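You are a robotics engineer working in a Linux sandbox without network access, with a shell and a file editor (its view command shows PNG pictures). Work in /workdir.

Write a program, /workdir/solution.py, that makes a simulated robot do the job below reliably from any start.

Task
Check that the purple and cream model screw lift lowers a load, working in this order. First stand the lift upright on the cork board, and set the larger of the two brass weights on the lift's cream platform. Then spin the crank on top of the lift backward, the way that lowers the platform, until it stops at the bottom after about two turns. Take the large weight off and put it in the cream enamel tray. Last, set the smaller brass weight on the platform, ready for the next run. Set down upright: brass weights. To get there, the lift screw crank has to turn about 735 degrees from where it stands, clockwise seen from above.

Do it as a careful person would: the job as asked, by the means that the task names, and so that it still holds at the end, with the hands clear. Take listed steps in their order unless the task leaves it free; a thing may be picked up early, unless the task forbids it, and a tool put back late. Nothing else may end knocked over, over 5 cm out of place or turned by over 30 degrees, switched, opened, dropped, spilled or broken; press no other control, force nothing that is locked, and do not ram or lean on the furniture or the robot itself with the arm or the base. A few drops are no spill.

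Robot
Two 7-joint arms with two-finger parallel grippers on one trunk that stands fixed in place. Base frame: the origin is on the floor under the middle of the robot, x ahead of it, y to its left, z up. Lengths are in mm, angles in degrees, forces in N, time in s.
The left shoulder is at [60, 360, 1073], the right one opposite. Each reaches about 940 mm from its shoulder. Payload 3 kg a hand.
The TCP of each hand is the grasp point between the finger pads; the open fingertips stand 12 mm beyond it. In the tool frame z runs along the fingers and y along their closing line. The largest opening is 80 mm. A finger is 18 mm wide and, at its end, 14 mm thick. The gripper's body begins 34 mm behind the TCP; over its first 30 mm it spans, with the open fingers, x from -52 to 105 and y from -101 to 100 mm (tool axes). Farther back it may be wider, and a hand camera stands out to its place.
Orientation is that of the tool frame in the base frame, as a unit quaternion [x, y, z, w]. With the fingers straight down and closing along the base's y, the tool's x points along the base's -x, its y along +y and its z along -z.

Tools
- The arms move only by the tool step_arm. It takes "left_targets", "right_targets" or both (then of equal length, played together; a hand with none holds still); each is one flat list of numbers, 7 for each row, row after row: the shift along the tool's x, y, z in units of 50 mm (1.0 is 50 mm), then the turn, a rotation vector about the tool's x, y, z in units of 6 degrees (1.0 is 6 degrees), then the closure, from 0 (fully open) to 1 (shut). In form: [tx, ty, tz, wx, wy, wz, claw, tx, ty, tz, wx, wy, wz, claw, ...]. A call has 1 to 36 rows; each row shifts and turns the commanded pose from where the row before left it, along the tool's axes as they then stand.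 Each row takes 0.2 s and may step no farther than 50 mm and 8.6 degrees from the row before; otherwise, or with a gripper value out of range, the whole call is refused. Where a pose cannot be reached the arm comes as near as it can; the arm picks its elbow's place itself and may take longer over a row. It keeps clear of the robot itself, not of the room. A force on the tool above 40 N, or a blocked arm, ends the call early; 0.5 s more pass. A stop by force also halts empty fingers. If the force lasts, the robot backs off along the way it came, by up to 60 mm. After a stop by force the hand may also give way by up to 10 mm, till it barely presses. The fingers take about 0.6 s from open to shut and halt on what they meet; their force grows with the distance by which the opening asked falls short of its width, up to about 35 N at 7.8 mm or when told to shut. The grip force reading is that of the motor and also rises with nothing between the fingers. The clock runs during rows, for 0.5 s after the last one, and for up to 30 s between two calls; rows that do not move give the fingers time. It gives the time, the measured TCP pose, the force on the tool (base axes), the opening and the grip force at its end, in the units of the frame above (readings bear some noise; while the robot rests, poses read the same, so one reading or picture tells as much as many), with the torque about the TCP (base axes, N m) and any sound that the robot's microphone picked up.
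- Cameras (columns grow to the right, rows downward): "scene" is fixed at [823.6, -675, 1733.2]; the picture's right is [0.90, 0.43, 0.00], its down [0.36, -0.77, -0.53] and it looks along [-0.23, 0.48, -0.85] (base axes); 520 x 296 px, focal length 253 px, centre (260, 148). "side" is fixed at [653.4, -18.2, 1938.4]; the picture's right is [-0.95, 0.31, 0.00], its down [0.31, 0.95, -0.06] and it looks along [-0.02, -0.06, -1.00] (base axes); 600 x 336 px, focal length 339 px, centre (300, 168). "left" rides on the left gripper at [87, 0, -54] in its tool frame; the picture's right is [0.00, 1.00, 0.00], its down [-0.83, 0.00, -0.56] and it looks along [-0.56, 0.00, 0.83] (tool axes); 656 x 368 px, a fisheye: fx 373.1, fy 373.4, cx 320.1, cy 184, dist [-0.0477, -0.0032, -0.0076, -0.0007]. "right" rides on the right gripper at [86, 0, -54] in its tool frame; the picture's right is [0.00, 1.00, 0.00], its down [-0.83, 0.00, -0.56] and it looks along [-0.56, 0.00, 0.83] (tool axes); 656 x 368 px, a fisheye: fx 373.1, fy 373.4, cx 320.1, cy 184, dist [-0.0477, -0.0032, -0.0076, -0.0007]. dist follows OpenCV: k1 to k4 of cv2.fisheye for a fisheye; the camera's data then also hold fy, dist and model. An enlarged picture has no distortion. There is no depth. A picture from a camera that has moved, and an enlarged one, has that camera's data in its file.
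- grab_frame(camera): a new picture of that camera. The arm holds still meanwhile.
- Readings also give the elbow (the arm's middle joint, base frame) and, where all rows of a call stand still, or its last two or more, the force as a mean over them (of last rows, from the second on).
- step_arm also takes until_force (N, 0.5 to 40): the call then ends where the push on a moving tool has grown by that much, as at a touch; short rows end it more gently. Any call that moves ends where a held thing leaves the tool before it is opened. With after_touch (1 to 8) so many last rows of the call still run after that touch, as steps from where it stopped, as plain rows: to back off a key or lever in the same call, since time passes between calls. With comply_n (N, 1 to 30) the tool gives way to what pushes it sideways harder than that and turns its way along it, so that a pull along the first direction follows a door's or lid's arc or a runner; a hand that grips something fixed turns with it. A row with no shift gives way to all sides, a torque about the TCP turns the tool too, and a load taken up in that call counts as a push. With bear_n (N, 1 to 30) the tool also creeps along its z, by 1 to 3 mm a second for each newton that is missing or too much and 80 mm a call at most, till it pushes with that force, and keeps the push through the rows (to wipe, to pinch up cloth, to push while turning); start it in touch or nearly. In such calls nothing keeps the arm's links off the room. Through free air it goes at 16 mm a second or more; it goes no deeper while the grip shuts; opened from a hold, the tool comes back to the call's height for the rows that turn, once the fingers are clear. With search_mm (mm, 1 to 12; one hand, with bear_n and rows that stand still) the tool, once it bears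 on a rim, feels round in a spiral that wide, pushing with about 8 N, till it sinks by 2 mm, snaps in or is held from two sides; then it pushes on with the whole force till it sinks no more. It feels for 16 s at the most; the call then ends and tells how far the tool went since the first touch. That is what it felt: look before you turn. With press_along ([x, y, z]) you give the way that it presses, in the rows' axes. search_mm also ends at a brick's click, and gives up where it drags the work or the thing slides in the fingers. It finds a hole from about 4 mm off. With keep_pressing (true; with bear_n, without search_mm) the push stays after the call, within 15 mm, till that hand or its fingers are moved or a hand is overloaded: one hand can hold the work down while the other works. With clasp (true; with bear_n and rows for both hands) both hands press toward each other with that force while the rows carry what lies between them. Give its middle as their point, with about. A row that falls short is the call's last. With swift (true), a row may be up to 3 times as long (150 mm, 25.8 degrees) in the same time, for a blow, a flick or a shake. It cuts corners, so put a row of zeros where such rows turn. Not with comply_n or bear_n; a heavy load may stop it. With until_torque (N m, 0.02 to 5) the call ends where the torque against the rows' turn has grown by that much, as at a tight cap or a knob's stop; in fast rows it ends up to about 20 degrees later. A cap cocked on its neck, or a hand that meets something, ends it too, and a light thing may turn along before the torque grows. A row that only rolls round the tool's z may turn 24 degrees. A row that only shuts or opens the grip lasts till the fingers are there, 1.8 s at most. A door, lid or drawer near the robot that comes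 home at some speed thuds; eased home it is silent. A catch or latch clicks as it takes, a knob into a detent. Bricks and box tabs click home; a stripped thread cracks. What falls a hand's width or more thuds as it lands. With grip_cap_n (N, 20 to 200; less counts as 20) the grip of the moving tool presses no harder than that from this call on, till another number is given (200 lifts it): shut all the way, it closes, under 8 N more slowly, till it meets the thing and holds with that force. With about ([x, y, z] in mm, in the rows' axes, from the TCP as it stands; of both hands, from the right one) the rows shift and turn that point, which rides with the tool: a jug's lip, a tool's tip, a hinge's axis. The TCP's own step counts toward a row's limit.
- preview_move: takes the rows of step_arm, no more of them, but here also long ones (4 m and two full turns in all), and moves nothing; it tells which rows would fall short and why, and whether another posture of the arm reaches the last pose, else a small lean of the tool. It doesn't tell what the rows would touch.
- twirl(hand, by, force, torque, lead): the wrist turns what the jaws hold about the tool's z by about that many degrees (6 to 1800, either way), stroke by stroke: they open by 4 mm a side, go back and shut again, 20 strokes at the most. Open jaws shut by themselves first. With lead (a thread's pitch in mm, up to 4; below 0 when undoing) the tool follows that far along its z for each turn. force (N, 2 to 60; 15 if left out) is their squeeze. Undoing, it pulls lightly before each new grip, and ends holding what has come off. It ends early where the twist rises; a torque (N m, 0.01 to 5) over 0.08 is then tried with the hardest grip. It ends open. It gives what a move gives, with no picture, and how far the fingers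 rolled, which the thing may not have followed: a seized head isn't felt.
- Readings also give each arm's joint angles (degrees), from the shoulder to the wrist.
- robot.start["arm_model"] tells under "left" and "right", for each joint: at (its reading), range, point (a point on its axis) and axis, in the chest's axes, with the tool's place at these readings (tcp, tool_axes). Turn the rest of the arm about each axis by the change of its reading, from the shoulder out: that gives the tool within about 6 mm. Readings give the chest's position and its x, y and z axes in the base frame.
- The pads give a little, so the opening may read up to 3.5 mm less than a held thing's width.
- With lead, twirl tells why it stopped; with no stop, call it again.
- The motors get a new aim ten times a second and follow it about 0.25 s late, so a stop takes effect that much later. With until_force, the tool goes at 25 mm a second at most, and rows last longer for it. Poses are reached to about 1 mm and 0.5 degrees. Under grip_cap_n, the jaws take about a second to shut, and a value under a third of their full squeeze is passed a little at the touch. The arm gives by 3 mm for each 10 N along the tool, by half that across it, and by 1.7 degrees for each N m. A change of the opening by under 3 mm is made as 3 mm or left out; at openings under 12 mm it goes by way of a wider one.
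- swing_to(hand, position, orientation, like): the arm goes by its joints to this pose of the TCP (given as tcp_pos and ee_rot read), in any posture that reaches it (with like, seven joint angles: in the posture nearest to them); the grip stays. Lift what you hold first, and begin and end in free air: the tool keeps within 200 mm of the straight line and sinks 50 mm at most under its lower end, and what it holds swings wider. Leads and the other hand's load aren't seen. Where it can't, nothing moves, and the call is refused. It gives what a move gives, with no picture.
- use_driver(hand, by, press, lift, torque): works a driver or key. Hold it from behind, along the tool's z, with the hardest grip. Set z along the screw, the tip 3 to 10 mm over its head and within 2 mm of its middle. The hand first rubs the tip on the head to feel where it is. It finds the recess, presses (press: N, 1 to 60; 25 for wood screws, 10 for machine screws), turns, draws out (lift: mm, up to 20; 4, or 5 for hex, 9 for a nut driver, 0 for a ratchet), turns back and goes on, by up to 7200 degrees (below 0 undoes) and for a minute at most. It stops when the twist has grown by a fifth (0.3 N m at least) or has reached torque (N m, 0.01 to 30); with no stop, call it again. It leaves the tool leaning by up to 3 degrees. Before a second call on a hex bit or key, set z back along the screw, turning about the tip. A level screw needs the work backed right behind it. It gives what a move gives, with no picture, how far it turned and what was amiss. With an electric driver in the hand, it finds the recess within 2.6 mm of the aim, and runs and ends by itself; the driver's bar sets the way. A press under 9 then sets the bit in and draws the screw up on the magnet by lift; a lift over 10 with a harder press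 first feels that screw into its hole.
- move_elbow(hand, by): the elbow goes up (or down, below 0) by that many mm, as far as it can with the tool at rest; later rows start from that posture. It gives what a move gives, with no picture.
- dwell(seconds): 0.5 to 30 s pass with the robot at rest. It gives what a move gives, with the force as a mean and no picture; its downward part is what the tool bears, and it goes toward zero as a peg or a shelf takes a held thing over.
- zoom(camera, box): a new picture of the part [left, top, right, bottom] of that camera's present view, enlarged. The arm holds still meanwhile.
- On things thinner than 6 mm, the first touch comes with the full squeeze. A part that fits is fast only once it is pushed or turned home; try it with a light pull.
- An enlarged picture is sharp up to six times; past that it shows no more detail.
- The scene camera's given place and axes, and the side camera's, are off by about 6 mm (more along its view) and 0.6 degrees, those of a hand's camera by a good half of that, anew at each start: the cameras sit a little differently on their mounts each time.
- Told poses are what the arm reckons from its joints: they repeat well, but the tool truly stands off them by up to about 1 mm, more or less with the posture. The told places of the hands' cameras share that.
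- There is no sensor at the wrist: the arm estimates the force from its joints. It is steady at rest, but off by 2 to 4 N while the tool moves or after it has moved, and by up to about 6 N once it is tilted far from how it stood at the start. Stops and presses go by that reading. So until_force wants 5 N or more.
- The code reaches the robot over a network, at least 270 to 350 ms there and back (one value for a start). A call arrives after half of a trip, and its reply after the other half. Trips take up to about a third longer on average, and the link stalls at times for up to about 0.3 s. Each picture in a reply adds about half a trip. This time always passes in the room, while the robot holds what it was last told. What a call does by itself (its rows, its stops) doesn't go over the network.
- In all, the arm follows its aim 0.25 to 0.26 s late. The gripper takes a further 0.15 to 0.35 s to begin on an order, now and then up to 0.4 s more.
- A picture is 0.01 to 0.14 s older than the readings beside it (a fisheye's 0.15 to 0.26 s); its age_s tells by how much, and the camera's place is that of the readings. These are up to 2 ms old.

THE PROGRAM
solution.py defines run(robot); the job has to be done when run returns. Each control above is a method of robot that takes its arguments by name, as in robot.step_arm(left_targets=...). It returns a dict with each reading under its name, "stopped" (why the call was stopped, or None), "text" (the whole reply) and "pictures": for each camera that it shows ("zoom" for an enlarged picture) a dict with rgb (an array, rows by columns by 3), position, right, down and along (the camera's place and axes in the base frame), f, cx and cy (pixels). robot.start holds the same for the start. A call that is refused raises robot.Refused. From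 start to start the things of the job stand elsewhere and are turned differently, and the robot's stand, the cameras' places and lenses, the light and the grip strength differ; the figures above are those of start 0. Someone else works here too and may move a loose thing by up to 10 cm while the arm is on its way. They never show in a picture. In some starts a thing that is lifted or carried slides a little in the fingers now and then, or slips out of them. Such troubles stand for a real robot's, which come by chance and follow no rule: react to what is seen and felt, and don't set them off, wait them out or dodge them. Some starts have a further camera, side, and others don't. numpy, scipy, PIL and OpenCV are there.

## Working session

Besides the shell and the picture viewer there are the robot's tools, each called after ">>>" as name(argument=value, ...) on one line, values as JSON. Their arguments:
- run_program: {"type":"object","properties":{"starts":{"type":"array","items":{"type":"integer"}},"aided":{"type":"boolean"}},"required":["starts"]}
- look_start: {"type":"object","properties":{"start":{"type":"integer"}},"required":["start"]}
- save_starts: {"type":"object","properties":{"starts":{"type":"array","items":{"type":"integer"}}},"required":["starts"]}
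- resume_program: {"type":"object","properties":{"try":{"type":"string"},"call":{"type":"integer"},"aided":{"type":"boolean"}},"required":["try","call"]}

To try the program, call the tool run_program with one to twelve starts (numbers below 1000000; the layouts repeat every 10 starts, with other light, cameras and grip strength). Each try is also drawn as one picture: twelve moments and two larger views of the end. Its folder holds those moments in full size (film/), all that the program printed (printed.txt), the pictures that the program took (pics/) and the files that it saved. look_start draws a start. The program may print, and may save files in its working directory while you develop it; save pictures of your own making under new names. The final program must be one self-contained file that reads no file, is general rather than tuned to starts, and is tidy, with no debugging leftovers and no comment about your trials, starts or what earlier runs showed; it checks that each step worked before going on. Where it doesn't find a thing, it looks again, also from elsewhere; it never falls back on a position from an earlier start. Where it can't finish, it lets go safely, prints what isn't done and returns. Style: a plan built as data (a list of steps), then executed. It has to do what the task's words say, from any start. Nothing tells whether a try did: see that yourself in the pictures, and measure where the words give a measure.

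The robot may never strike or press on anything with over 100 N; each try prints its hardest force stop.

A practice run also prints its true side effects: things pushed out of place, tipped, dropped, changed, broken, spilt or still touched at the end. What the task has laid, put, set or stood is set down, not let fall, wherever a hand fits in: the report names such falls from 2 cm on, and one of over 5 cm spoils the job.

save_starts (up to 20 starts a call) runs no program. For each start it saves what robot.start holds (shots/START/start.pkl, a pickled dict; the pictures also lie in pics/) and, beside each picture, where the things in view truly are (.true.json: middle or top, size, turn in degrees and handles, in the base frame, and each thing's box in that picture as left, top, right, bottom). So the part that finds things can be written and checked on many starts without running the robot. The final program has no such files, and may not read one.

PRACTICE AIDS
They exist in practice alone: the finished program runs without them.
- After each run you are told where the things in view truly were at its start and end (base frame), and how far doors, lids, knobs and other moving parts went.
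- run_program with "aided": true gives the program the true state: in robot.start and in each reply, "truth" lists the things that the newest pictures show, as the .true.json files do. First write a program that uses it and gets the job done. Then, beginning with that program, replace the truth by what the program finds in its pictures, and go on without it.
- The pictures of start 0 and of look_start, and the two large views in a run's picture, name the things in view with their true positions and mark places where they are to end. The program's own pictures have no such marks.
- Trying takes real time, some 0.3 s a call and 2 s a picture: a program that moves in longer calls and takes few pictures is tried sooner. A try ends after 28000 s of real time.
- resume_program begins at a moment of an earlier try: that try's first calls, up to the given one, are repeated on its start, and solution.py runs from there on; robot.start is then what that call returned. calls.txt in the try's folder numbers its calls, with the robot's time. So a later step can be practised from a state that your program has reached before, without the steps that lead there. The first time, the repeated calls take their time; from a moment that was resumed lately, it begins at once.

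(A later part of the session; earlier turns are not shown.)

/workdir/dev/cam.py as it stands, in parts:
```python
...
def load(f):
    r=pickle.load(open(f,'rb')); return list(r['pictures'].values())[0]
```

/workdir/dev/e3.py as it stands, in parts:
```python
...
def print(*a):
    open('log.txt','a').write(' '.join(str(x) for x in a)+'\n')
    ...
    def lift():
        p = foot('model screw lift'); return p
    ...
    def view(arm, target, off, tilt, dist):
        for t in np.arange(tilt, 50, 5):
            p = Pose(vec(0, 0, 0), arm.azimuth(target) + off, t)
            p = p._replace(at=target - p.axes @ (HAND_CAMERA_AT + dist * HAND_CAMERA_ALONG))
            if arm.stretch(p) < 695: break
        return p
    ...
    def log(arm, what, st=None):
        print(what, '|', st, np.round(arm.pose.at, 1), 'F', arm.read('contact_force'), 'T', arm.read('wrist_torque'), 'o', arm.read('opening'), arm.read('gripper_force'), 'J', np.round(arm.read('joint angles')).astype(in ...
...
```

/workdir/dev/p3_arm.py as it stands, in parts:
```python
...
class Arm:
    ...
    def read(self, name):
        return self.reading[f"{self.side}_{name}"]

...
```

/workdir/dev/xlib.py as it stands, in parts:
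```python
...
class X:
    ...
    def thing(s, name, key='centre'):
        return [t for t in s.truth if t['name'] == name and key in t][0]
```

```bash
cd /workdir && mkdir -p dev/old && cp dev/p1_base.py dev/p2_sight.py dev/p3_arm.py dev/old/ && cat > dev/p1_base.py <<'E'
"""Test run of the model screw lift.

The left hand stands the lift on the cork board. The right hand loads it, cranks it down in short
strokes, and changes the weights. All is found with the hands' cameras. PLAN, at the end, lists the
steps. Lengths are in mm, angles in degrees, forces in N.
"""
import itertools
from dataclasses import dataclass
from typing import Callable, NamedTuple

import cv2
import numpy as np
from scipy.optimize import least_squares
from scipy.spatial import KDTree
from scipy.spatial.transform import Rotation

UP = np.array([0.0, 0.0, 1.0])


class Setback(Exception):
    """An action did not come out as planned; its step may be tried again."""


# ---------------------------------------------------------------- geometry

def vec(*values):
    return np.array(values, float)


def turn_z(angle):
    c, s = np.cos(np.radians(angle)), np.sin(np.radians(angle))
    return np.array([[c, -s, 0], [s, c, 0], [0, 0, 1]])


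def heading(angle):
    return turn_z(angle)[:, 0]


def bearing(vector):
    return float(np.degrees(np.arctan2(vector[1], vector[0])))


def wrap(angle, around=0.0):
    return (angle - around + 180) % 360 - 180 + around


def gap(a, b):
    """Horizontal distance of two points."""
    return float(np.hypot(a[0] - b[0], a[1] - b[1]))


def grid(*axes):
    return np.array(list(itertools.product(*axes)), float)


def rectangle(length, width, z=0.0, y=0.0):
    return np.array([[i * length / 2, y + j * width / 2, z] for i, j in ((-1, -1), (1, -1), (1, 1), (-1, 1))])


def prism(outline, low, high):
    return np.vstack([outline + low * UP, outline + high * UP])


def cylinder(width, low, high):
    return prism(np.array([heading(angle) * width / 2 for angle in range(0, 360, 15)]), low, high)


class Place(NamedTuple):
    """Where a thing stands: the middle of its foot, and its turn about the vertical."""
    at: np.ndarray
    yaw: float = 0.0

    def world(self, points):
        return np.asarray(points, float) @ turn_z(self.yaw).T + self.at

    def local(self, points):
        return (np.asarray(points, float) - self.at) @ turn_z(self.yaw)

    def moved(self, shift):
        return self._replace(at=self.at + shift)


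class Box(NamedTuple):
    """An upright block in a thing's own frame, from its lowest to its highest corner."""
    low: np.ndarray
    high: np.ndarray

    @classmethod
    def around(cls, points):
        return cls(np.min(points, axis=0), np.max(points, axis=0))

    def distance(self, points):
        outside = np.maximum(self.low - points, points - self.high)
        return np.linalg.norm(np.maximum(outside, 0), axis=-1) + np.minimum(outside.max(axis=-1), 0)

    def margin(self, points):
        """How far the points all stay inside the block's outline, seen from above."""
        return float(np.minimum(points - self.low, self.high - points)[..., :2].min())

    def points(self, spacing):
        return grid(*(np.linspace(a, b, int((b - a) / spacing) + 2) for a, b in zip(self.low, self.high)))


def block(size, low, high, x=0.0, y=0.0):
    return Box.around(prism(rectangle(*size), low, high) + [x, y, 0])


class Pose(NamedTuple):
    """A hand's pose with a level closing line: the fingers lean by tilt from straight down toward yaw."""
    at: np.ndarray
    yaw: float
    tilt: float

    @property
    def axes(self):
        c, s = np.cos(np.radians(self.tilt)), np.sin(np.radians(self.tilt))
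        return turn_z(self.yaw) @ np.array([[-c, 0, s], [0, 1, 0], [-s, 0, -c]])

    def world(self, points):
        return points @ self.axes.T + self.at

    def moved(self, shift):
        return self._replace(at=self.at + shift)

    def backed(self, distance):
        return self.moved(-distance * self.axes[:, 2])

    def at_height(self, z):
        return self._replace(at=vec(self.at[0], self.at[1], z))

    def turned(self, angle, centre):
        return Pose(centre + turn_z(angle) @ (self.at - centre), self.yaw + angle, self.tilt)

    def toward(self, other, part):
        return Pose(*(a + (b - a) * part for a, b in zip(self, other)))

    def on(self, place):
        """This pose, given in a thing's frame, with the thing at that place."""
        return Pose(place.world(self.at), place.yaw + self.yaw, self.tilt)

    def carries(self, grip):
        """The place of a thing that a hand in this pose holds by that grip."""
        yaw = self.yaw - grip.yaw
        return Place(self.at - turn_z(yaw) @ grip.at, yaw)


def between(poses, step, turn):
    """Poses from the first through the others, no more than step and turn apart; the first is left out."""
    path = []
    for start, end in itertools.pairwise(poses):
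        count = max(np.linalg.norm(end.at - start.at) / step,
                    np.hypot(end.yaw - start.yaw, end.tilt - start.tilt) / turn)
        count = int(np.ceil(count - 1e-6))
        path += [start.toward(end, k / count) for k in range(1, count + 1)]
    return path
E
cat > dev/p2_sight.py <<'E'


# ---------------------------------------------------------------- pictures

def blur(image, sigma):
    return cv2.GaussianBlur(image, (0, 0), sigma)


def disc(radius):
    return cv2.getStructuringElement(cv2.MORPH_ELLIPSE, (2 * radius + 1,) * 2)


def sample(image, pixels):
    """The image's values at pixels [..., (column, row)]; zero outside."""
    flat = pixels.reshape(-1, pixels.shape[-2], 2).astype(np.float32)
    values = cv2.remap(image, flat, None, cv2.INTER_LINEAR, borderValue=0)
    return values.reshape(pixels.shape[:-1] + image.shape[2:])


def ramp(value, low, high):
    """-0.5 at low or beyond, 0.5 at high or beyond."""
    return np.clip((value - low) / (high - low), 0, 1) - 0.5


def wood_colour(rgb):
    """The logarithm of the bench's colour in a wide picture: the reference for all other colours."""
    logs = np.log(np.asarray(rgb, np.float32).reshape(-1, 3) + 8)
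    warmth = logs[:, 0] - logs[:, 2]
    wooden = (warmth > 0.5) & (warmth < 1.5) & (logs[:, 0] > np.percentile(logs[:, 0], 50))
    return np.median(logs[wooden] if wooden.sum() > 1000 else logs, axis=0)


class View:
    """A hand camera's picture. The mount is the camera's error in tool axes: shift, then turn."""

    def __init__(self, picture, tool_axes, mount, wood):
        self.picture, self.tool_axes, self.mount, self.wood = picture, tool_axes, mount, wood
        self.image = np.asarray(picture["rgb"], np.float32)
        self.seen = np.ones(self.image.shape[:2], np.float32)
        told = np.array([picture["right"], picture["down"], picture["along"]], float).T
        self.told_axes = Rotation.from_matrix(told).as_matrix()
        self.focal = vec(picture["f"], picture.get("fy", picture["f"]))
        self.centre = vec(picture["cx"], picture["cy"])

    def camera(self, mount=None):
        mount = self.mount if mount is None else mount
        turn = Rotation.from_rotvec(self.tool_axes @ mount[3:], degrees=True).as_matrix()
        return self.picture["position"] + self.tool_axes @ mount[:3], turn @ self.told_axes

    def project(self, points, mount=None):
        position, axes = self.camera(mount)
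        local = (points - position) @ axes
        aside = np.linalg.norm(local[..., :2], axis=-1, keepdims=True) + 1e-9
        angle = np.minimum(np.arctan2(aside, local[..., 2:]), 1.4)
        if self.picture.get("model") == "fisheye":
            radius = angle * np.polyval([*self.picture["dist"][::-1], 1], angle ** 2)
        else:
            radius = np.tan(angle)
        return self.centre + self.focal * radius * local[..., :2] / aside

    def on_level(self, pixel, z):
        """The point at height z that a pixel of an undistorted view shows."""
        position, axes = self.camera()
        ray = axes @ np.append((pixel - self.centre) / self.focal, 1)
        return position + ray * (z - position[2]) / ray[2]

    def paint(self, image, points, value):
        """Fills the outline of a convex body."""
        hull = cv2.convexHull(np.round(self.project(points) * 8).astype(np.int32))
        cv2.fillConvexPoly(image, hull, value, shift=3)

    def hide(self, bodies):
        for points in bodies:
            self.paint(self.seen, points, 0)

    def facing(self, point, radius, scale):
        """An undistorted view centred on the point: radius mm to each side, at scale mm a pixel."""
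        position, axes = self.camera()
        distance = np.linalg.norm(point - position)
        turn = Rotation.align_vectors([(point - position) @ axes / distance], [UP])[0].as_matrix()
        half, focal = int(radius / scale), distance / scale
        columns, rows = np.meshgrid(*[np.arange(-half, half + 1) / focal] * 2)
        pixels = self.project(position + np.stack([columns, rows, np.ones_like(rows)], axis=-1) @ (axes @ turn).T)
        source = blur(self.image, max(0.3, 0.45 * self.focal[0] / focal))
        right, down, along = (self.told_axes @ turn).T
        picture = dict(rgb=sample(source, pixels), f=focal, cx=half, cy=half,
                       position=self.picture["position"], right=right, down=down, along=along)
        close = View(picture, self.tool_axes, self.mount, self.wood)
        close.seen = sample(self.seen, pixels)
        return close

    # Colour maps: 0.5 where the material shows, -0.5 where it doesn't, 0 where nothing is seen.

    def tones(self, sigma=0.8):
        """Brightness, warmth and greenness of each pixel, over those of the bench's wood."""
        red, green, blue = cv2.split(np.log(blur(self.image, sigma) + 8) - self.wood)
        return green, red - blue, 2 * green - red - blue

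    def purple(self):
        _, warmth, greenness = self.tones()
        return np.minimum(ramp(greenness, -0.17, -0.29), ramp(warmth, 0.25, 0.05)) * self.seen

    def brass(self):
        brightness, _, greenness = self.tones()
        glare = self.image[..., 1] > 235
        brass = np.minimum(ramp(greenness, 0.05, 0.2), ramp(brightness, -1.9, -1.5))
        return np.where(glare, np.maximum(brass, 0), brass) * self.seen

    def cream(self):
        brightness, warmth, greenness = self.tones()
        pale = np.minimum(ramp(warmth, -0.25, -0.5), ramp(greenness, -0.29, -0.17))
        return np.minimum(pale, ramp(brightness, -1.3, -0.9)) * self.seen

    def black(self):
        brightness, warmth, _ = self.tones()
        return np.minimum(ramp(brightness, -0.9, -1.4), ramp(warmth, -0.1, -0.3)) * self.seen

    def cork(self):
        """Cork is darker than the wood, and speckled in all directions where wood has a grain."""
        brightness, warmth, greenness = self.tones(0.7)
        brown = (warmth > -0.3) & (np.abs(greenness) < 0.3) & (brightness > -1.3) & (self.seen > 0.9)
        if not brown.any():
            return np.zeros_like(self.seen)
        dx, dy = (np.clip(slope, -0.06, 0.06) for slope in np.gradient(brightness))
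        xx, yy, xy = (blur(product, 4) for product in (dx * dx, dy * dy, dx * dy))
        speckle = cv2.erode(np.log(np.maximum((xx + yy) / 2 - np.hypot((xx - yy) / 2, xy), 1e-9)), disc(4))
        cork = (0.65 * ramp(speckle - np.percentile(speckle[brown], 30), 0.3, 1.5)
                + 0.35 * ramp(brightness - np.percentile(brightness[brown], 65), 0.05, -0.45))
        return (np.where(brown, cork, -0.1) * self.seen).astype(np.float32)


# ---------------------------------------------------------------- the things
# Each is given in its own frame. The lift's x runs along its bridge, its y from platform to mast.

HOLE_PITCH = 12.7
BASE_SIZE, BASE_TOP = (140.0, 114.0), 13.0
MAST_SIZE, MAST_Y, MAST_TOP = (78.0, 25.4), 37.0, 141.0
PLATFORM_SIZE, PLATFORM_Y, PLATFORM_LOWEST = (63.5, 63.5), -11.3, 21.7
SCREW_LEAD, SCREW_TURNS = 8.0, 6
CRANK_TOP, CRANK_RADIUS, CRANK_WIDTH = 150.5, 34.0, 12.7   # at the bottom stop it points along x
KNOB_TOP, KNOB_WIDTH = 177.0, 12.0
BOARD_SIZE, BOARD_TOP = (240.0, 200.0), 8.0
TRAY_SIZE, TRAY_INSIDE, TRAY_FLOOR, TRAY_RIM = (150.0, 100.0), (136.0, 86.0), 3.0, 25.0

BASE_HOLES = grid(np.arange(-5, 6) * HOLE_PITCH, np.arange(-4, 5) * HOLE_PITCH, [BASE_TOP])
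PLATFORM_HOLES = grid(np.arange(-2, 3) * HOLE_PITCH, np.arange(-2, 3) * HOLE_PITCH + PLATFORM_Y, [0])
CRANK_ARM = prism(rectangle(CRANK_RADIUS, CRANK_WIDTH), CRANK_TOP - 2, CRANK_TOP) + [CRANK_RADIUS / 2, 0, 0]
CRANK_KNOB = cylinder(KNOB_WIDTH, CRANK_TOP, KNOB_TOP) + [CRANK_RADIUS, 0, 0]


@dataclass(frozen=True, eq=False)
class Thing:
    name: str
    colour: Callable
    shape: list             # convex parts, back to front: 1 shows the colour, -1 doesn't, 0 may
    period: int             # the turn after which it looks the same; 0 for a round thing
    scale: float            # mm a pixel to look at it in
    rim: float              # how much of its surroundings counts
    least_score: float
    grip_width: float = 0
    lying: "Thing" = None   # how it looks on its side, with its top along x

    @property
    def bounds(self):
        return Box.around(np.vstack([part for part, _ in self.shape]))


def brass_weight(name, width, shoulder, height):
    parts = [cylinder(width, 0, shoulder), cylinder(6, shoulder, height), cylinder(12, height - 7, height)]
    fallen = [part[:, [2, 0, 1]] + vec(-shoulder, 0, width) / 2 for part in parts]
    look = dict(name=name, colour=View.brass, scale=0.35, rim=3, least_score=0.42, grip_width=width)
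    lying = Thing(shape=[(part, 1) for part in fallen], period=360, **look)
    return Thing(shape=[(part, 1) for part in parts], period=0, lying=lying, **look)


LIFT = Thing("lift", View.purple, [
    (prism(rectangle(*BASE_SIZE), 0, BASE_TOP), 1),
    (prism(rectangle(*PLATFORM_SIZE, y=PLATFORM_Y), PLATFORM_LOWEST, 40), 0),
    (rectangle(40, 40, 30, PLATFORM_Y), -1),
    (prism(rectangle(*MAST_SIZE, y=MAST_Y), BASE_TOP, MAST_TOP), 0),
    (rectangle(*MAST_SIZE, MAST_TOP, MAST_Y), 1),
], period=360, scale=1.2, rim=10, least_score=0.55, grip_width=MAST_SIZE[1])
BOARD = Thing("cork board", View.cork, [(prism(rectangle(*BOARD_SIZE), 0, BOARD_TOP), 1)],
              period=180, scale=1.5, rim=24, least_score=0.4)
TRAY = Thing("tray", View.cream, [(np.vstack([rectangle(*TRAY_INSIDE), rectangle(*TRAY_SIZE, TRAY_RIM)]), 1)],
             period=180, scale=1.2, rim=10, least_score=0.55)
LARGE = brass_weight("large weight", 32.0, 28.0, 41.0)
SMALL = brass_weight("small weight", 25.0, 23.0, 36.0)
WEIGHTS = (LARGE, SMALL)
THINGS = (LIFT, BOARD, TRAY, LARGE, SMALL)


def platform_height(crank):
    """The platform's height over the lift's foot, with the crank so far from its bottom stop."""
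    return PLATFORM_LOWEST + SCREW_LEAD * crank / 360


# ---------------------------------------------------------------- finding things in a view

class Sighting(NamedTuple):
    score: float
    place: Place


def best_of(sightings):
    return max(sightings, key=lambda sighting: sighting.score, default=Sighting(0, None))


def stencil(view, shape, place, rim):
    """Weights that give the mean over the shape less the mean over a rim of so many pixels round it."""
    mask = np.zeros(view.seen.shape, np.uint8)
    for part, value in shape:
        view.paint(mask, place.world(part), value + 2)
    inside = mask == 3
    outside = (cv2.dilate(inside.astype(np.uint8), disc(rim)) > 0) & (mask == 0) | (mask == 1)
    return (inside / max(inside.sum(), 1) - outside / max(outside.sum(), 1)).astype(np.float32)


def contrast(view, colours, shape, place, rim):
    """How well a colour map shows the shape at that place, from -1 to 1, judged by the part in view."""
    weights = stencil(view, shape, place, rim)
    return float((colours * weights).sum() / max((np.abs(weights) * view.seen).sum() / 2, 0.35))


def close_view(view, thing, near, play):
    """An undistorted view of a thing within play mm of near, and the height that it is centred on."""
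    low, high = thing.bounds
    middle = min((low[2] + high[2]) / 2, 40) * UP
    radius = 1.15 * np.linalg.norm(np.maximum(middle - low, high - middle)) + thing.rim
    return view.facing(near + middle, radius + play, thing.scale), middle


def match(view, thing, near, yaws, play):
    """The thing's best fit within play mm of near, at the same height, and at one of the yaws."""
    close, middle = close_view(view, thing, near, play)
    colours, rim, edge = thing.colour(close), round(thing.rim / thing.scale), int(play / thing.scale)
    fits = []
    for yaw in yaws:
        weights = stencil(close, thing.shape, Place(near, yaw), rim)[edge:-edge, edge:-edge]
        _, score, _, corner = cv2.minMaxLoc(cv2.matchTemplate(colours, weights, cv2.TM_CCORR))
        found = close.on_level(close.centre + corner - edge, near[2] + middle[2])
        fits.append(Sighting(score, Place(found - middle, wrap(yaw))))
    place = best_of(fits).place
    return Sighting(contrast(close, colours, thing.shape, place, rim), place)


def sight(view, thing, near, play):
    """A rough match over all of a thing's turns, then finer ones."""
    found = match(view, thing, near, np.arange(0, thing.period or 1, 10), play)
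    for span, step in ((10, 2.5), (2, 0.5)):
        if gap(found.place.at, near) > 4 * play:
            return Sighting(0, Place(near))
        yaws = found.place.yaw + np.arange(-span, span + step, step) if thing.period else [0]
        found = match(view, thing, found.place.at, yaws, 12 * thing.scale)
    return found


def sight_shifted(view, thing, place, shifts):
    """The thing's best fit among shifts of a place; of like fits the least shifted one."""
    close, _ = close_view(view, thing, place.at, np.abs(shifts).max())
    colours, rim = thing.colour(close), round(thing.rim / thing.scale)
    return best_of(Sighting(contrast(close, colours, thing.shape, place.moved(shift), rim)
                            - 0.004 * np.linalg.norm(shift), place.moved(shift)) for shift in shifts)


def bench_map(view, colour, z, cell):
    """Points on the level z that the view shows well, and how much of a colour each shows, from 0 to 1."""
    position = view.camera()[0]
    xs, ys = np.arange(-100, 620, cell), np.arange(-480, 480, cell)
    points = np.stack(np.broadcast_arrays(position[0] + xs[:, None], position[1] + ys, z), axis=-1)
    return points, sample(colour(view) + view.seen / 2, view.project(points))


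def search(view, thing, z):
    """Sightings at the spots where a wide view shows the most of a thing's colour, best first."""
    cell = 4
    low, high = thing.bounds
    size = int(min((high - low)[:2]) / cell)
    points, shown = bench_map(view, thing.colour, z + min(high[2] / 2, 15), cell)
    shown = cv2.blur(shown, (size, size)) - cv2.blur(shown, (2 * size, 2 * size)) / 2
    sightings = []
    for _ in range(4):
        _, amount, _, (column, row) = cv2.minMaxLoc(shown)
        if amount > 0.1:
            sightings.append(sight(view, thing, vec(*points[row, column, :2], z), 10 + size * cell / 2))
            cv2.circle(shown, (column, row), size + 2, 0, -1)
    return sorted(sightings, key=lambda sighting: -sighting.score)


def dark_clutter(view, z):
    """Points on the bench where a wide view shows dark gear."""
    points, shown = bench_map(view, View.black, z, 5)
    return points[cv2.morphologyEx((shown > 0.5).astype(np.uint8), cv2.MORPH_OPEN, disc(2)) > 0]


def hole_strength(image, scale):
    """High at the middle of each dark dot the size of a hole."""
    return blur(image, 2.6 / scale) - blur(image, 1.2 / scale)


def base_holes(view, place):
    """The holes of the lift's base that the view shows: an undistorted view, the holes, their pixels."""
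    scale = 0.5
    close = view.facing(place.at + BASE_TOP * UP, 105, scale)
    _, green, blue = cv2.split(close.image)
    purple = blur(close.purple(), 3 / scale) > 0
    strength = hole_strength(blue - 0.7 * green, scale) / (blur(blue, 4 / scale) + 8)
    peaks = (strength == cv2.dilate(strength, np.ones((13, 13)))) & (strength > 0.035) & purple
    rows, columns = (index + 1 for index in np.nonzero(peaks[1:-1, 1:-1]))
    if len(rows) == 0:
        return close, BASE_HOLES[:0], np.zeros((0, 2))
    dots = np.stack([columns, rows], axis=1).astype(float)
    for axis, (down, right) in enumerate(((0, 1), (1, 0))):
        before, at, after = (strength[rows + k * down, columns + k * right] for k in (-1, 0, 1))
        dots[:, axis] += (before - after) / np.minimum(2 * (before - 2 * at + after), -1e-9)
    expected = close.project(place.world(BASE_HOLES))
    for tolerance in (5.0, 2.5, 1.2):
        distances = np.linalg.norm(expected[:, None] - dots[None], axis=2)
        paired = distances.min(axis=1) < tolerance / scale
        pixels = dots[distances.argmin(axis=1)][paired]
        if paired.sum() >= 8:
            warp, _ = cv2.findHomography(BASE_HOLES[paired, :2], pixels, cv2.LMEDS)
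            if warp is not None:
                expected = cv2.perspectiveTransform(BASE_HOLES[None, :, :2], warp)[0]
    return close, BASE_HOLES[paired], pixels


def fit_lift(sets, guess):
    """The lift's place from sets of base holes, the camera's mount, and the misfit in pixels.

    Sets from several sides give the mount anew; with one set it stays as it is."""
    mount, calibrate = sets[0][0].mount, len(sets) > 1
    mount_spread = vec(4, 4, 4, 0.4, 0.4, 0.4)

    def misfits(x):
        place, trial = Place(x[:3], x[3]), x[4:] if calibrate else mount
        errors = [(view.project(place.world(holes), trial) - pixels).ravel() for view, holes, pixels in sets]
        return np.concatenate(errors + [3 * trial / mount_spread])

    fit = least_squares(misfits, [*guess.at, guess.yaw, *(mount if calibrate else [])], loss="soft_l1", f_scale=3)
    return Place(fit.x[:3], wrap(fit.x[3])), fit.x[4:] if calibrate else mount, np.sqrt(np.mean(fit.fun[:-6] ** 2))


def crank_angle(view, lift):
    """The crank's angle from the lift's x, by its cream arm and black knob."""
    pivot = lift.world([0, MAST_Y, 0])
    close = view.facing(pivot + (CRANK_TOP + 10) * UP, 65, 0.5)
    cream, black = close.cream(), close.black()

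    def score(angle):
        place = Place(pivot, lift.yaw + angle)
        return (contrast(close, cream, [(CRANK_ARM, 1), (CRANK_KNOB, 0)], place, 5)
                + 0.7 * contrast(close, black, [(CRANK_KNOB, 1)], place, 5))

    rough = max(range(0, 360, 5), key=score)
    return float(max(rough + np.arange(-5, 5.5, 0.5), key=score))


def crank_travel(view, lift):
    """How far the crank is from its bottom stop: its angle, with whole turns by the platform's height."""
    scale = 0.5
    close = view.facing(lift.world([0, PLATFORM_Y, 35]), 75, scale)
    strength, cream = np.minimum(hole_strength(close.tones()[0], scale), 0.25), close.cream()

    def score(travel):
        height = platform_height(travel)
        holes = max(sample(strength, close.project(lift.world(PLATFORM_HOLES + (height + play) * UP))).mean()
                    for play in (-0.5, 0, 0.5, 1, 1.5))
        return 8 * holes + contrast(close, cream, [(rectangle(*PLATFORM_SIZE, height, PLATFORM_Y), 1)], lift, 8)

    return float(max(wrap(crank_angle(view, lift), 165) + 360 * np.arange(SCREW_TURNS), key=score))
E
cat > dev/load.py <<'E'
import pickle,glob,time,sys,os
src=''.join(open(f'/workdir/dev/{n}.py').read() for n in ('p1_base','p2_sight'))
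exec(compile(src,'sol','exec'))
np.set_printoptions(precision=1,suppress=True,linewidth=200)
_wood={}
def ld(f,mount=None):
    d=pickle.load(open(f,'rb')); run=os.path.dirname(f)
    if (run,d['side']) not in _wood:
        for g in sorted(glob.glob(run+'/*_survey.pkl'))[:2]:
            e=pickle.load(open(g,'rb')); _wood[run,e['side']]=wood_colour(e['pic']['rgb'])
    v=d['view']=View(d['pic'],d['axes'],np.zeros(6) if mount is None else mount,_wood[run,d['side']]); o=d['opening']/2
    v.hide([Pose(*d['pose']).world(np.vstack([grid([-10,10],[o,o+15],[13]),grid([-12,12],[o,o+28],[-34])])*[1,sg,1]) for sg in (-1,1)])
    return d
def tp(d,name):
    T=d['truth']
    if name in T: t=T[name]; return Place(vec(*t['centre'][:2],t['foot_top_z'][0]),t['yaw'])
    t=T[name+'.top']; return Place(vec(*t['top'][:2],760),t['yaw']+1.2)
NAMES={LIFT:'model screw lift',BOARD:'cork work board',TRAY:'enamel parts tray',LARGE:'large brass weight',SMALL:'small brass weight'}
E
cat > dev/t15.py <<'E'
exec(open('/workdir/dev/load.py').read())
mounts=pickle.load(open('tmp/mounts.pkl','rb'))
for run in sorted(glob.glob('runs/00[45]_start*')):
    ds=[ld(f) for f in sorted(glob.glob(run+'/*_survey.pkl'))[:2]]; t0=time.time(); o=[]
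    for th in THINGS:
        ss=sorted([s for d in ds for s in search(d['view'],th,760)],key=lambda s:-s.score); t=tp(ds[1],NAMES[th])
        good=[s for s in ss if gap(s.place.at,t.at)<20 and (not th.period or abs((s.place.yaw-t.yaw+th.period/2)%th.period-th.period/2)<6)]
        bad=[s for s in ss if not any(s is g for g in good)]
        o.append(f"{th.name[:5]} {best_of(good).score:.2f}/{best_of(bad).score:.2f}")
    c=[]
    for f in sorted(glob.glob(run+'/*_loadedz.pkl')+glob.glob(run+'/*_crankedz.pkl')+glob.glob(run+'/*_donez.pkl')+glob.glob(run+'/*_liftz.pkl')):
        d=pickle.load(open(f,'rb')); d=ld(f,mounts[run,d['side']]); v=d['view']; t=tp(d,'model screw lift'); s=sight(v,LIFT,t.at+[10,5,0],40); p,_,e=fit_lift([base_holes(v,s.place)],s.place)
        c.append(round(crank_travel(v,p)-d['truth']['lift screw crank']['now']))
    print(run[-7:],*o,c,'%.1fs'%(time.time()-t0))
E
python dev/t15.py
```

```text
_start2 lift 0.91/0.42 cork  0.57/0.41 tray 0.85/0.37 large 0.77/0.48 small 0.64/0.46 [4, 2, 2, 6, 2, 0, 3, 2, -1, 2] 9.7s
_start1 lift 0.84/0.57 cork  0.59/0.45 tray 0.81/0.39 large 0.65/0.52 small 0.65/0.44 [2, 0, -2, 4, 0, 0, 1, 0, 1, 0, 0] 10.3s
start10 lift 0.89/0.30 cork  0.54/0.43 tray 0.87/0.43 large 0.78/0.50 small 0.70/0.50 [4, 2, -1, 0, 2, 2] 8.3s
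_start3 lift 0.89/0.36 cork  0.63/0.51 tray 0.90/0.68 large 0.74/0.51 small 0.73/0.42 [-3, -10, 1, 2, 0, -3, 1, 0, 0, 0, 0] 10.6s
_start4 lift 0.93/0.57 cork  0.56/0.44 tray 0.90/0.37 large 0.79/0.56 small 0.84/0.44 [1, 2, -5, 4, 2, 0, 2, 0, 0, 2, 1] 10.5s
_start5 lift 0.90/0.67 cork  0.57/0.38 tray 0.92/0.41 large 0.79/0.51 small 0.68/0.45 [1, 2, 4] 7.4s
_start6 lift 0.93/0.38 cork  0.58/0.39 tray 0.85/0.43 large 0.65/0.52 small 0.78/0.53 [2, 1, -2, 2, 1, -2, 1, 1, 3, 0, 0] 10.4s
_start7 lift 0.92/0.67 cork  0.66/0.49 tray 0.92/0.45 large 0.74/0.52 small 0.68/0.43 [3, 1, -2, 4, 1, 1] 8.8s
_start8 lift 0.89/0.42 cork  0.59/0.47 tray 0.89/0.46 large 0.76/0.53 small 0.74/0.50 [1, 2, 3, 2, 2, 3] 8.8s
_start9 lift 0.84/0.27 cork  0.63/0.45 tray 0.85/0.38 large 0.73/0.53 small 0.73/0.54 [3, 1, -2, 2, 1, 1, 1] 9.0s
```

```bash
cd /workdir && cat > dev/p3_arm.py <<'E'


# ---------------------------------------------------------------- hands

FULL_OPENING = 80.0
EASY_STRETCH, MOST_STRETCH = 640.0, 700.0   # from shoulder to wrist
WRIST_BACK, WRIST_ASIDE = 207.0, 88.0       # the wrist's place behind the TCP and beside the tool's axis
IMPOSSIBLE = 100.0                          # a cost that rules a choice out

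# Points on the hand in tool axes: its body, the box on it, the camera with its bracket, the wrist.
HAND_POINTS = np.vstack([
    grid([-20, 0, 20], np.linspace(-100, 100, 15), [-34]),
    grid([-30, 30], np.linspace(-100, 100, 11), [-64, -95]),
    grid([-52, -40], [-22, 0, 22], [-41, -60, -78]),
    [[x, y, z] for x, z in ((40, -38), (60, -41), (78, -44), (96, -46), (110, -66)) for y in (-24, 0, 24)],
    cylinder(90, -150, -100),
])


def finger_points(opening):
    """Points on each of the two fingers, in tool axes."""
    finger = np.array([[x, opening / 2 + part * thickness, z] for x in (-9, 0, 9) for part in (0, 0.5, 1)
                       for z, thickness in ((12, 14), (0, 17), (-15, 21), (-34, 27))])
    return finger, finger * [1, -1, 1]


def hand_points(opening):
    return np.vstack([HAND_POINTS, *finger_points(opening)])


class Hand:
    """One arm with its gripper and camera: its latest readings, its reach, its moves and its views."""

    def __init__(self, robot, side):
        self.robot, self.side = robot, side
        self.reading = robot.start
        model = robot.start["arm_model"][side]
        self.shoulder = np.add(robot.start["chest position"], model["point"][0])
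        roll = np.sign(model["axis"][6][2]) * np.array(model["range"][6])
        self.roll_middle, self.roll_reach = roll.mean(), np.ptp(roll) / 2
        self.asked_opening = FULL_OPENING
        self.load = None
        self.mount, self.calibrated = np.zeros(6), False
        picture = robot.start["pictures"][side]
        self.wood = wood_colour(picture["rgb"])
        in_tool = {name: np.array(picture[name]) @ self.axes for name in ("right", "down", "along")}
        in_tool["position"] = (picture["position"] - self.pose.at) @ self.axes
        self.lens = View({**picture, **in_tool}, np.eye(3), self.mount, self.wood)

    def read(self, name):
        return self.reading[f"{self.side}_{name}"]

    @property
    def axes(self):
        return Rotation.from_quat(self.read("ee_rot")).as_matrix()

    @property
    def pose(self):
        axes = self.axes
        yaw = bearing(axes[:, 1]) - 90
        tilt = np.degrees(np.arctan2(axes[:, 2] @ heading(yaw), -axes[2, 2]))
        return self.unwound(Pose(vec(*self.read("tcp_pos")), yaw, float(tilt)))

    def on_own_side(self, pose):
        """A pose given for the left hand, mirrored for the right one."""
        sign = np.sign(self.shoulder[1])
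        return Pose(pose.at * [1, sign, 1], pose.yaw * sign, pose.tilt)

    # Reach

    def azimuth(self, point):
        return bearing(point - self.shoulder)

    def roll(self, pose):
        """About how far the last joint stands from the middle of its range."""
        return wrap(pose.yaw - self.azimuth(pose.backed(WRIST_BACK).at) - self.roll_middle)

    def unwound(self, pose):
        """The same pose, with its yaw counted the way that the last joint can turn to it."""
        return pose._replace(yaw=wrap(pose.yaw, self.azimuth(pose.backed(WRIST_BACK).at) + self.roll_middle))

    def stretch(self, pose):
        """The least distance from shoulder to wrist that the pose needs."""
        along = pose.axes[:, 2]
        offset = pose.at - WRIST_BACK * along - self.shoulder
        ahead = offset @ along
        return float(np.hypot(ahead, np.linalg.norm(offset - ahead * along) - WRIST_ASIDE))

    def strain(self, pose):
        """A cost for nearing the end of the arm's reach or of the wrist's roll."""
        stretch, room = self.stretch(pose), self.roll_reach - abs(self.roll(pose))
        if stretch > MOST_STRETCH or room < 20:
            return IMPOSSIBLE
        return 0.1 * max(0, stretch - EASY_STRETCH) + 0.1 * max(0, 60 - room)

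    # Moves

    def path(self, waypoints, step, turn):
        return between([self.pose, *map(self.unwound, waypoints)], step, turn)

    def rows(self, poses):
        at, axes, rows = self.pose.at, self.axes, []
        for pose in poses:
            shift = (pose.at - at) @ axes / 50
            turn = Rotation.from_matrix(axes.T @ pose.axes).as_rotvec(degrees=True) / 6
            rows += [*shift, *turn, 1 - self.asked_opening / FULL_OPENING]
            at, axes = pose.at, pose.axes
        return {f"{self.side}_targets": [float(value) for value in rows]}

    def reaches(self, *waypoints):
        return "fall short" not in self.robot.preview_move(**self.rows(self.path(waypoints, 1000, 120)))["text"]

    def is_at(self, pose, tolerance):
        turn = np.degrees(Rotation.from_matrix(self.axes.T @ pose.axes).magnitude())
        return np.linalg.norm(self.pose.at - pose.at) < tolerance and turn < tolerance

    def move(self, *waypoints, step=40, turn=7.5, **options):
        """Goes through the waypoints, and tells why it was stopped, if it was."""
        poses = self.path(waypoints, step, turn)
        while poses:
            part, poses = poses[:36], poses[36:]
            self.reading = self.robot.step_arm(**self.rows(part), **options)
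            if self.reading["stopped"]:
                return self.reading["stopped"]
            if not self.is_at(part[-1], 8):
                return "out of reach"
            if poses:
                poses = self.path(poses[:1], step, turn) + poses[1:]
        return None

    def go(self, *waypoints, **options):
        stopped = self.move(*waypoints, **options)
        if not stopped and not self.is_at(waypoints[-1], 2):
            stopped = self.move(waypoints[-1], **options)
        if stopped:
            raise Setback(f"the {self.side} hand did not arrive ({stopped})")

    def way_over(self, pose, height):
        """Waypoints to a pose that cross the bench at no less than a height."""
        here = self.pose
        return [here.at_height(max(here.at[2], height)), pose.at_height(max(pose.at[2], height)), pose]

    def set_opening(self, opening):
        """Opens or shuts the fingers in place, and gives the opening that they came to."""
        self.asked_opening = min(opening, FULL_OPENING)
        rows = [0, 0, 0, 0, 0, 0, 1 - self.asked_opening / FULL_OPENING] * 3
        self.reading = self.robot.step_arm(**{f"{self.side}_targets": rows})
        return self.read("opening")

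    def grips(self, width):
        return -4 < self.read("opening") - width < 2

    # Views

    def viewpoint(self, target, yaw, tilt, distance, height):
        """A pose, at no less than a height, that aims the camera at a target; tilted more if reach needs it."""
        position, axes = self.lens.camera()
        for tilt in np.arange(tilt, 40, 4):
            pose = Pose(target, yaw, tilt)
            offset, along = pose.axes @ position, pose.axes @ axes[:, 2]
            pose = pose.moved(-offset - along * max(distance, (target[2] - offset[2] - height) / along[2]))
            if self.stretch(pose) < MOST_STRETCH - 15:
                break
        return pose

    def look(self, target=None, radius=0):
        """The camera's whole picture, or the surroundings of a target enlarged."""
        if target is None:
            picture = self.robot.grab_frame(camera=self.side)["pictures"][self.side]
        else:
            point = (target - self.pose.at) @ self.axes
            half = max(self.lens.focal[0] * radius / np.linalg.norm(point - self.lens.camera()[0]), 50)
            last = vec(*self.lens.seen.shape[::-1]) - 1
            middle = np.clip(self.lens.project(point), 0, last)
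            box = [int(edge) for side in (-half, half) for edge in np.clip(middle + side, 0, last)]
            picture = self.robot.zoom(camera=self.side, box=box)["pictures"]["zoom"]
        view = View(picture, self.axes, self.mount, self.wood)
        view.hide(self.pose.world(finger * [1.2, 1, 1.05]) for finger in finger_points(self.read("opening")))
        return view
E
cat > dev/p4_scene.py <<'E'


# ---------------------------------------------------------------- what is known of the bench

BENCH_HEIGHT = 760.0    # a first guess, until the lift has been measured
CLUTTER_HEIGHT = 100.0
ROOM = 15.0             # the clearance that is wanted round hands and loads

TRAY_SOLIDS = [block(TRAY_SIZE, 0, TRAY_FLOOR),
               *(block((6, TRAY_SIZE[1]), 0, TRAY_RIM, x=side * (TRAY_SIZE[0] / 2 - 3)) for side in (-1, 1)),
               *(block((TRAY_SIZE[0], 6), 0, TRAY_RIM, y=side * (TRAY_SIZE[1] / 2 - 3)) for side in (-1, 1))]
BASE_SOLID = block(BASE_SIZE, 0, BASE_TOP)
MAST_SOLID = block(MAST_SIZE, BASE_TOP, MAST_TOP, y=MAST_Y)


class Scene:
    """Where the things were last seen."""

    def __init__(self):
        self.level = BENCH_HEIGHT
        self.places = {}
        self.fallen = set()     # weights that lie on their side
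        self.crank = 0.0        # how far the crank is from its bottom stop
        self.clutter = None

    def appearance(self, thing):
        return thing.lying if thing in self.fallen else thing

    def platform(self):
        """The platform's place and solid."""
        lift = self.places[LIFT]
        return Place(lift.world([0, PLATFORM_Y, platform_height(self.crank)]), lift.yaw), block(PLATFORM_SIZE, -8, 0)

    def solids(self, thing):
        """A thing's blocks, each with its place."""
        place = self.places[thing]
        if thing is LIFT:
            crank = Place(place.world([0, MAST_Y, 0]), place.yaw + self.crank)
            return [(place, BASE_SOLID), self.platform(), (place, MAST_SOLID),
                    (crank, Box.around(CRANK_ARM)), (crank, Box.around(CRANK_KNOB))]
        return [(place, box) for box in (TRAY_SOLIDS if thing is TRAY else [self.appearance(thing).bounds])]

    def ground(self, thing, point):
        """The point on whatever would bear the thing there."""
        bearers = {BOARD: 1} if thing is LIFT else {BOARD: 1, TRAY: 1, LIFT: 2} if thing in WEIGHTS else {}
        tops = [place.at[2] + box.high[2] for other, count in bearers.items() if other in self.places
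                for place, box in self.solids(other)[:count] if box.margin(place.local(point)) > 0]
        return vec(point[0], point[1], max(tops, default=self.level))

    def distances(self, points, things):
        return [box.distance(place.local(points)).min()
                for thing in things if thing in self.places for place, box in self.solids(thing)]

    def crowding(self, points, without=None):
        """A cost for points that come near the things, or near the dark gear whose height isn't known."""
        distances = np.array(self.distances(points, [thing for thing in THINGS if thing is not without]))
        cost = 0.5 * np.maximum(ROOM - distances, 0).sum() + IMPOSSIBLE * (distances.min() < 1.5)
        low = points[points[:, 2] < self.level + CLUTTER_HEIGHT, :2]
        if self.clutter is not None and len(low):
            cost += 0.4 * max(0, 2 * ROOM - self.clutter.query(low, distance_upper_bound=2 * ROOM)[0].min())
        return cost

    def in_sight(self, point, eye):
        """Whether the lift leaves the line from a point to an eye free."""
        line = point + np.arange(50, 300, 10)[:, None] * (eye - point) / np.linalg.norm(eye - point)
        return min(self.distances(line, [LIFT]), default=np.inf) > 25

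    def board_margin(self, lift):
        """How far a lift at that place stays inside the board's edges."""
        return BOARD.bounds.margin(self.places[BOARD].local(lift.world(rectangle(*BASE_SIZE))))

    def spots_between(self):
        """Points on the bench, among its things."""
        pairs = itertools.combinations([place.at for place in self.places.values()], 2)
        return [vec(*(a + (b - a) * part)[:2], self.level) for a, b in pairs for part in np.linspace(0, 1, 7)]


# ---------------------------------------------------------------- choosing grips and routes

APPROACH = 110.0    # hands come and go along their fingers by this much
LIFT_OFF = 22.0
GRIP_PLAY = {LIFT: 38.0, LARGE: 20.0, SMALL: 20.0}      # how much wider than the thing the fingers open

# Grips in the thing's frame. The lift is taken by the top of an upright, a weight round its body.
LIFT_GRIPS = [Pose(vec(end * 34, MAST_Y, 127), yaw, tilt)
              for end in (-1, 1) for yaw in (0, 180) for tilt in range(-42, 43, 7)]
WEIGHT_GRIPS = [Pose(18 * UP, 0, tilt) for tilt in (0, 14, 22, 26, 30)]
PLATFORM_GRIP = WEIGHT_GRIPS[3]


class Choice(NamedTuple):
    cost: float
    place: Place


class Transfer(NamedTuple):
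    """A way to move a thing: from the pose that takes it to the pose that puts it down."""
    cost: float
    hand: Hand
    grip: Pose
    take: Pose
    put: Pose


def foot_points(scene, thing):
    """Points in the lower part of a thing, in its own frame."""
    low, high = BASE_SOLID if thing is LIFT else scene.appearance(thing).bounds
    return Box(low + 3 * UP, high).points(14)


def approach_points(pose, opening):
    """The room that a hand sweeps on its way down to a pose."""
    poses = [pose.backed(part * APPROACH) for part in (0, 0.2, 0.5, 1)]
    poses += [poses[-1].moved(rise * UP) for rise in (35, 70)]
    return np.vstack([pose.world(hand_points(opening)) for pose in poses])


def easiest(scene, hand, thing, grip, choices, as_goal):
    """The choice of place at which a hand takes or puts a thing with most ease."""
    opening = thing.grip_width + GRIP_PLAY[thing]
    without = None if thing is LIFT and not as_goal else thing
    rough = [Choice(cost + hand.strain(grip.on(place)), place) for cost, place in choices]
    best = Choice(IMPOSSIBLE, None)
    for cost, place in sorted(rough, key=lambda choice: choice.cost)[:60]:
        if cost >= best.cost:
            break
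        points = approach_points(grip.on(place), opening)
        if as_goal:
            points = np.vstack([points, place.world(foot_points(scene, thing))])
        cost += scene.crowding(points, without)
        if cost < best.cost:
            best = Choice(cost, place)
    return best


def transfers(scene, hand, thing, grips, sources, goals):
    """For each grip that serves, the easiest way to move a thing from one of the sources to one of the goals."""
    found = []
    for grip in grips:
        source = easiest(scene, hand, thing, grip, sources, as_goal=False)
        goal = easiest(scene, hand, thing, grip, goals if source.place else [], as_goal=True)
        if goal.place:
            take, put = hand.unwound(grip.on(source.place)), hand.unwound(grip.on(goal.place))
            cost = source.cost + goal.cost + 0.06 * abs(grip.tilt) + 0.01 * abs(put.yaw - take.yaw)
            found.append(Transfer(cost, hand, grip, take, put))
    return sorted(found, key=lambda transfer: transfer.cost)


def any_turn(hand, point, span=120, step=12):
    """A round thing at a point may be held from any side; best the way that the arm points."""
    return [Choice(0.03 * abs(turn), Place(point, hand.azimuth(point) + turn)) for turn in range(-span, span + 1, step)]


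def knob_grip(hand, pivot, stroke):
    """The yaw and the least tilt with which a hand makes such a stroke all round the crank, or None."""
    yaw = hand.azimuth(pivot) + stroke / 2
    farthest = pivot + CRANK_RADIUS * heading(hand.azimuth(pivot))
    for tilt in range(0, 51, 5):
        if hand.stretch(Pose(farthest, yaw, tilt)) < EASY_STRETCH + 15 + tilt:
            return yaw, tilt
    return None


def places_on_board(scene, worker):
    """Places for the lift on the board, cheaper the farther from its edges and the handier for the worker."""
    board, choices = scene.places[BOARD], []
    for x, y, turn in grid(range(-36, 37, 12), range(-36, 37, 12), range(-60, 61, 10)):
        place = Place(board.world([x, y, BOARD_TOP]), worker.azimuth(board.at) + turn - 90)
        margin = scene.board_margin(place)
        if margin > 5:
            platform = Place(place.world([0, PLATFORM_Y, PLATFORM_LOWEST]), place.yaw + 90)
            cost = worker.strain(PLATFORM_GRIP.on(platform)) + 0.4 * max(0, 28 - margin) + 0.03 * abs(turn)
            choices.append(Choice(cost, place))
    return choices


def route(scene, thing, transfer):
    """Waypoints that carry a thing low and clear of the others, from over its place to over its goal."""
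    _, hand, grip, take, put = transfer
    foot, fingers = foot_points(scene, thing), hand_points(thing.grip_width)

    def waypoints(height, leave, enter, aside, turned):
        z = scene.level + grip.at[2] + height
        first, last = (pose.at_height(max(z, pose.at[2] + LIFT_OFF)) for pose in (take, put))
        out, before = first.moved(-leave * heading(take.yaw)), last.moved(-enter * heading(put.yaw))
        start, end = out.at_height(z), before.at_height(z)
        centre = (start.carries(grip).at + end.carries(grip).at) / 2 + aside * heading(bearing(end.at - start.at) + 90)
        turn = start.toward(end, turned)
        middle = grip._replace(tilt=turn.tilt).on(Place(centre, turn.yaw - grip.yaw))
        return [first, out, start, middle, end, before, last]

    def cost(height, leave, enter, aside, turned):
        poses = between(waypoints(height, leave, enter, aside, turned), 25, 12)
        points = [np.vstack([pose.world(fingers), pose.carries(grip).world(foot)]) for pose in poses]
        strain = max((hand.strain(pose) for pose in poses), default=0)
        crowding = scene.crowding(np.vstack(points), thing) if poses else 0
        return crowding + strain + 0.08 * height + 0.01 * (leave + enter) + 0.02 * abs(aside) + abs(turned - 0.5)

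    heights, asides = (32, 50, 66), (0, -60, 60, -120, 120)
    if thing is LIFT:
        options = grid(heights, [0], [0], asides, (0.5, 0.1, 0.9))
    else:
        options = grid(heights, (0, 80), (0, 80), asides, [0.5])
    least, option = min(((cost(*option), option) for option in options), key=lambda pair: pair[0])
    return waypoints(*option) if least < IMPOSSIBLE else None
E
cat > dev/p5_job.py <<'E'


# ---------------------------------------------------------------- the job

CRUISE = 245.0      # over the bench: a height at which an empty hand passes over everything
TOUCH = 6.0
STROKE, OVERRUN, KNOB_GRIP = 60.0, 8.0, 172.0

# Poses of the left hand, with heights over the bench; those of the right hand mirror them.
PARK = Pose(vec(480, 380, 340), 0, 0)
LOOKOUTS = [Pose(vec(545, 200, 410), 0, -5), Pose(vec(500, 20, 390), -20, -5),
            Pose(vec(480, 400, 390), 10, -8), Pose(vec(660, 230, 340), -10, 10)]


class Job:
    """The checks and actions that the plan is made of. A check looks anew; an action builds on that look."""

    def __init__(self, robot):
        self.robot, self.scene = robot, Scene()
        self.left, self.right = Hand(robot, "left"), Hand(robot, "right")
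        self.crank_overrun = False

    # Getting about

    def other(self, hand):
        return self.right if hand is self.left else self.left

    def station(self, hand, pose):
        return hand.on_own_side(pose).moved(self.scene.level * UP)

    def travel(self, hand, pose, opening=FULL_OPENING):
        """Takes an empty hand over the bench to a pose, with the other one out of its way."""
        self.park(self.other(hand))
        hand.asked_opening = opening
        hand.go(*hand.way_over(pose, self.scene.level + CRUISE))

    def park(self, hand):
        pose = self.station(hand, PARK)
        if not hand.is_at(pose, 20):
            hand.go(*hand.way_over(pose, self.scene.level + CRUISE))

    def withdraw(self, hand):
        hand.go(hand.pose.backed(APPROACH), step=22)

    def view_of(self, hand, target, radius, yaw, tilt, distance):
        self.travel(hand, hand.viewpoint(target, yaw, tilt, distance, self.scene.level + CRUISE))
        return hand.look(target, radius)

    # Finding the things

    def wide_views(self, first):
        for pose in LOOKOUTS:
            for hand in (first, self.other(first)):
                self.travel(hand, self.station(hand, pose))
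                yield hand.look()

    def survey(self):
        """Gets the rough places of all things, and of the dark gear round them."""
        scene, views, best = self.scene, [], {}
        for view in self.wide_views(self.right):
            views.append(view)
            for thing in THINGS:
                best[thing] = best_of([best.get(thing, best_of([])), *search(view, thing, scene.level)])
            scene.places = {thing: found.place for thing, found in best.items() if found.score > thing.least_score}
            if len(views) > 1 and self.all_found():
                break
        for view in views:
            self.hide_lift(view)
        clutter = np.vstack([dark_clutter(view, scene.level + 10) for view in views])
        scene.clutter = KDTree(clutter[:, :2]) if len(clutter) else None

    def all_found(self):
        return len(self.scene.places) == len(THINGS)

    def hide_lift(self, view):
        if LIFT in self.scene.places:
            view.hide(place.world(Box(low - 6, high + 6).points(200)) for place, (low, high) in self.scene.solids(LIFT))

    def guesses(self, hand, thing):
        """Where a thing may be: where it was last seen, then what wide views from all over suggest."""
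        yield self.scene.places[thing].at
        for view in self.wide_views(hand):
            if thing is BOARD:
                self.hide_lift(view)
            for found in search(view, thing, self.scene.level)[:2]:
                if found.score > thing.least_score - 0.1:
                    yield found.place.at

    def find(self, hand, thing):
        """Measures a thing's place from close by."""
        measure = self.measure_lift if thing is LIFT else self.measure_weight if thing in WEIGHTS else self.measure_flat
        for near in self.guesses(hand, thing):
            if measure(hand, thing, self.scene.ground(thing, near)):
                return self.scene.places[thing]
        raise Setback(f"the {thing.name} is not to be seen")

    def measure_flat(self, hand, thing, near):
        view = self.view_of(hand, near, 260, hand.azimuth(near), -8, 400)
        self.hide_lift(view)
        found = sight(view, thing, near, 110)
        if found.score > thing.least_score:
            self.scene.places[thing] = found.place
        return found.score > thing.least_score

    def measure_lift(self, hand, thing, near):
        """Fits the holes of the lift's base. A hand's first fit, from three sides, calibrates its camera."""
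        scene, azimuth = self.scene, hand.azimuth(near)
        front = azimuth + np.clip(wrap(scene.places[thing].yaw + 90 - azimuth), -30, 30)
        aspects = [] if hand.calibrated else [(azimuth + 55, 10), (azimuth - 55, 10)]
        aspects, sets = aspects + [(front, -12)], []
        for yaw, tilt in aspects:
            for _ in range(2):
                view = self.view_of(hand, near + 80 * UP, 150, yaw, tilt, 310)
                found = sight(view, thing, near, 110)
                shift, near = gap(found.place.at, near), scene.ground(thing, found.place.at)
                if found.score < thing.least_score:
                    return False
                if shift < 35:
                    break
            sets.append(base_holes(view, found.place))
        if min(len(holes) for _, holes, _ in sets) < 20:
            return False
        place, mount, misfit = fit_lift(sets, found.place)
        if misfit > 1:
            return False
        hand.mount = view.mount = mount
        hand.calibrated = True
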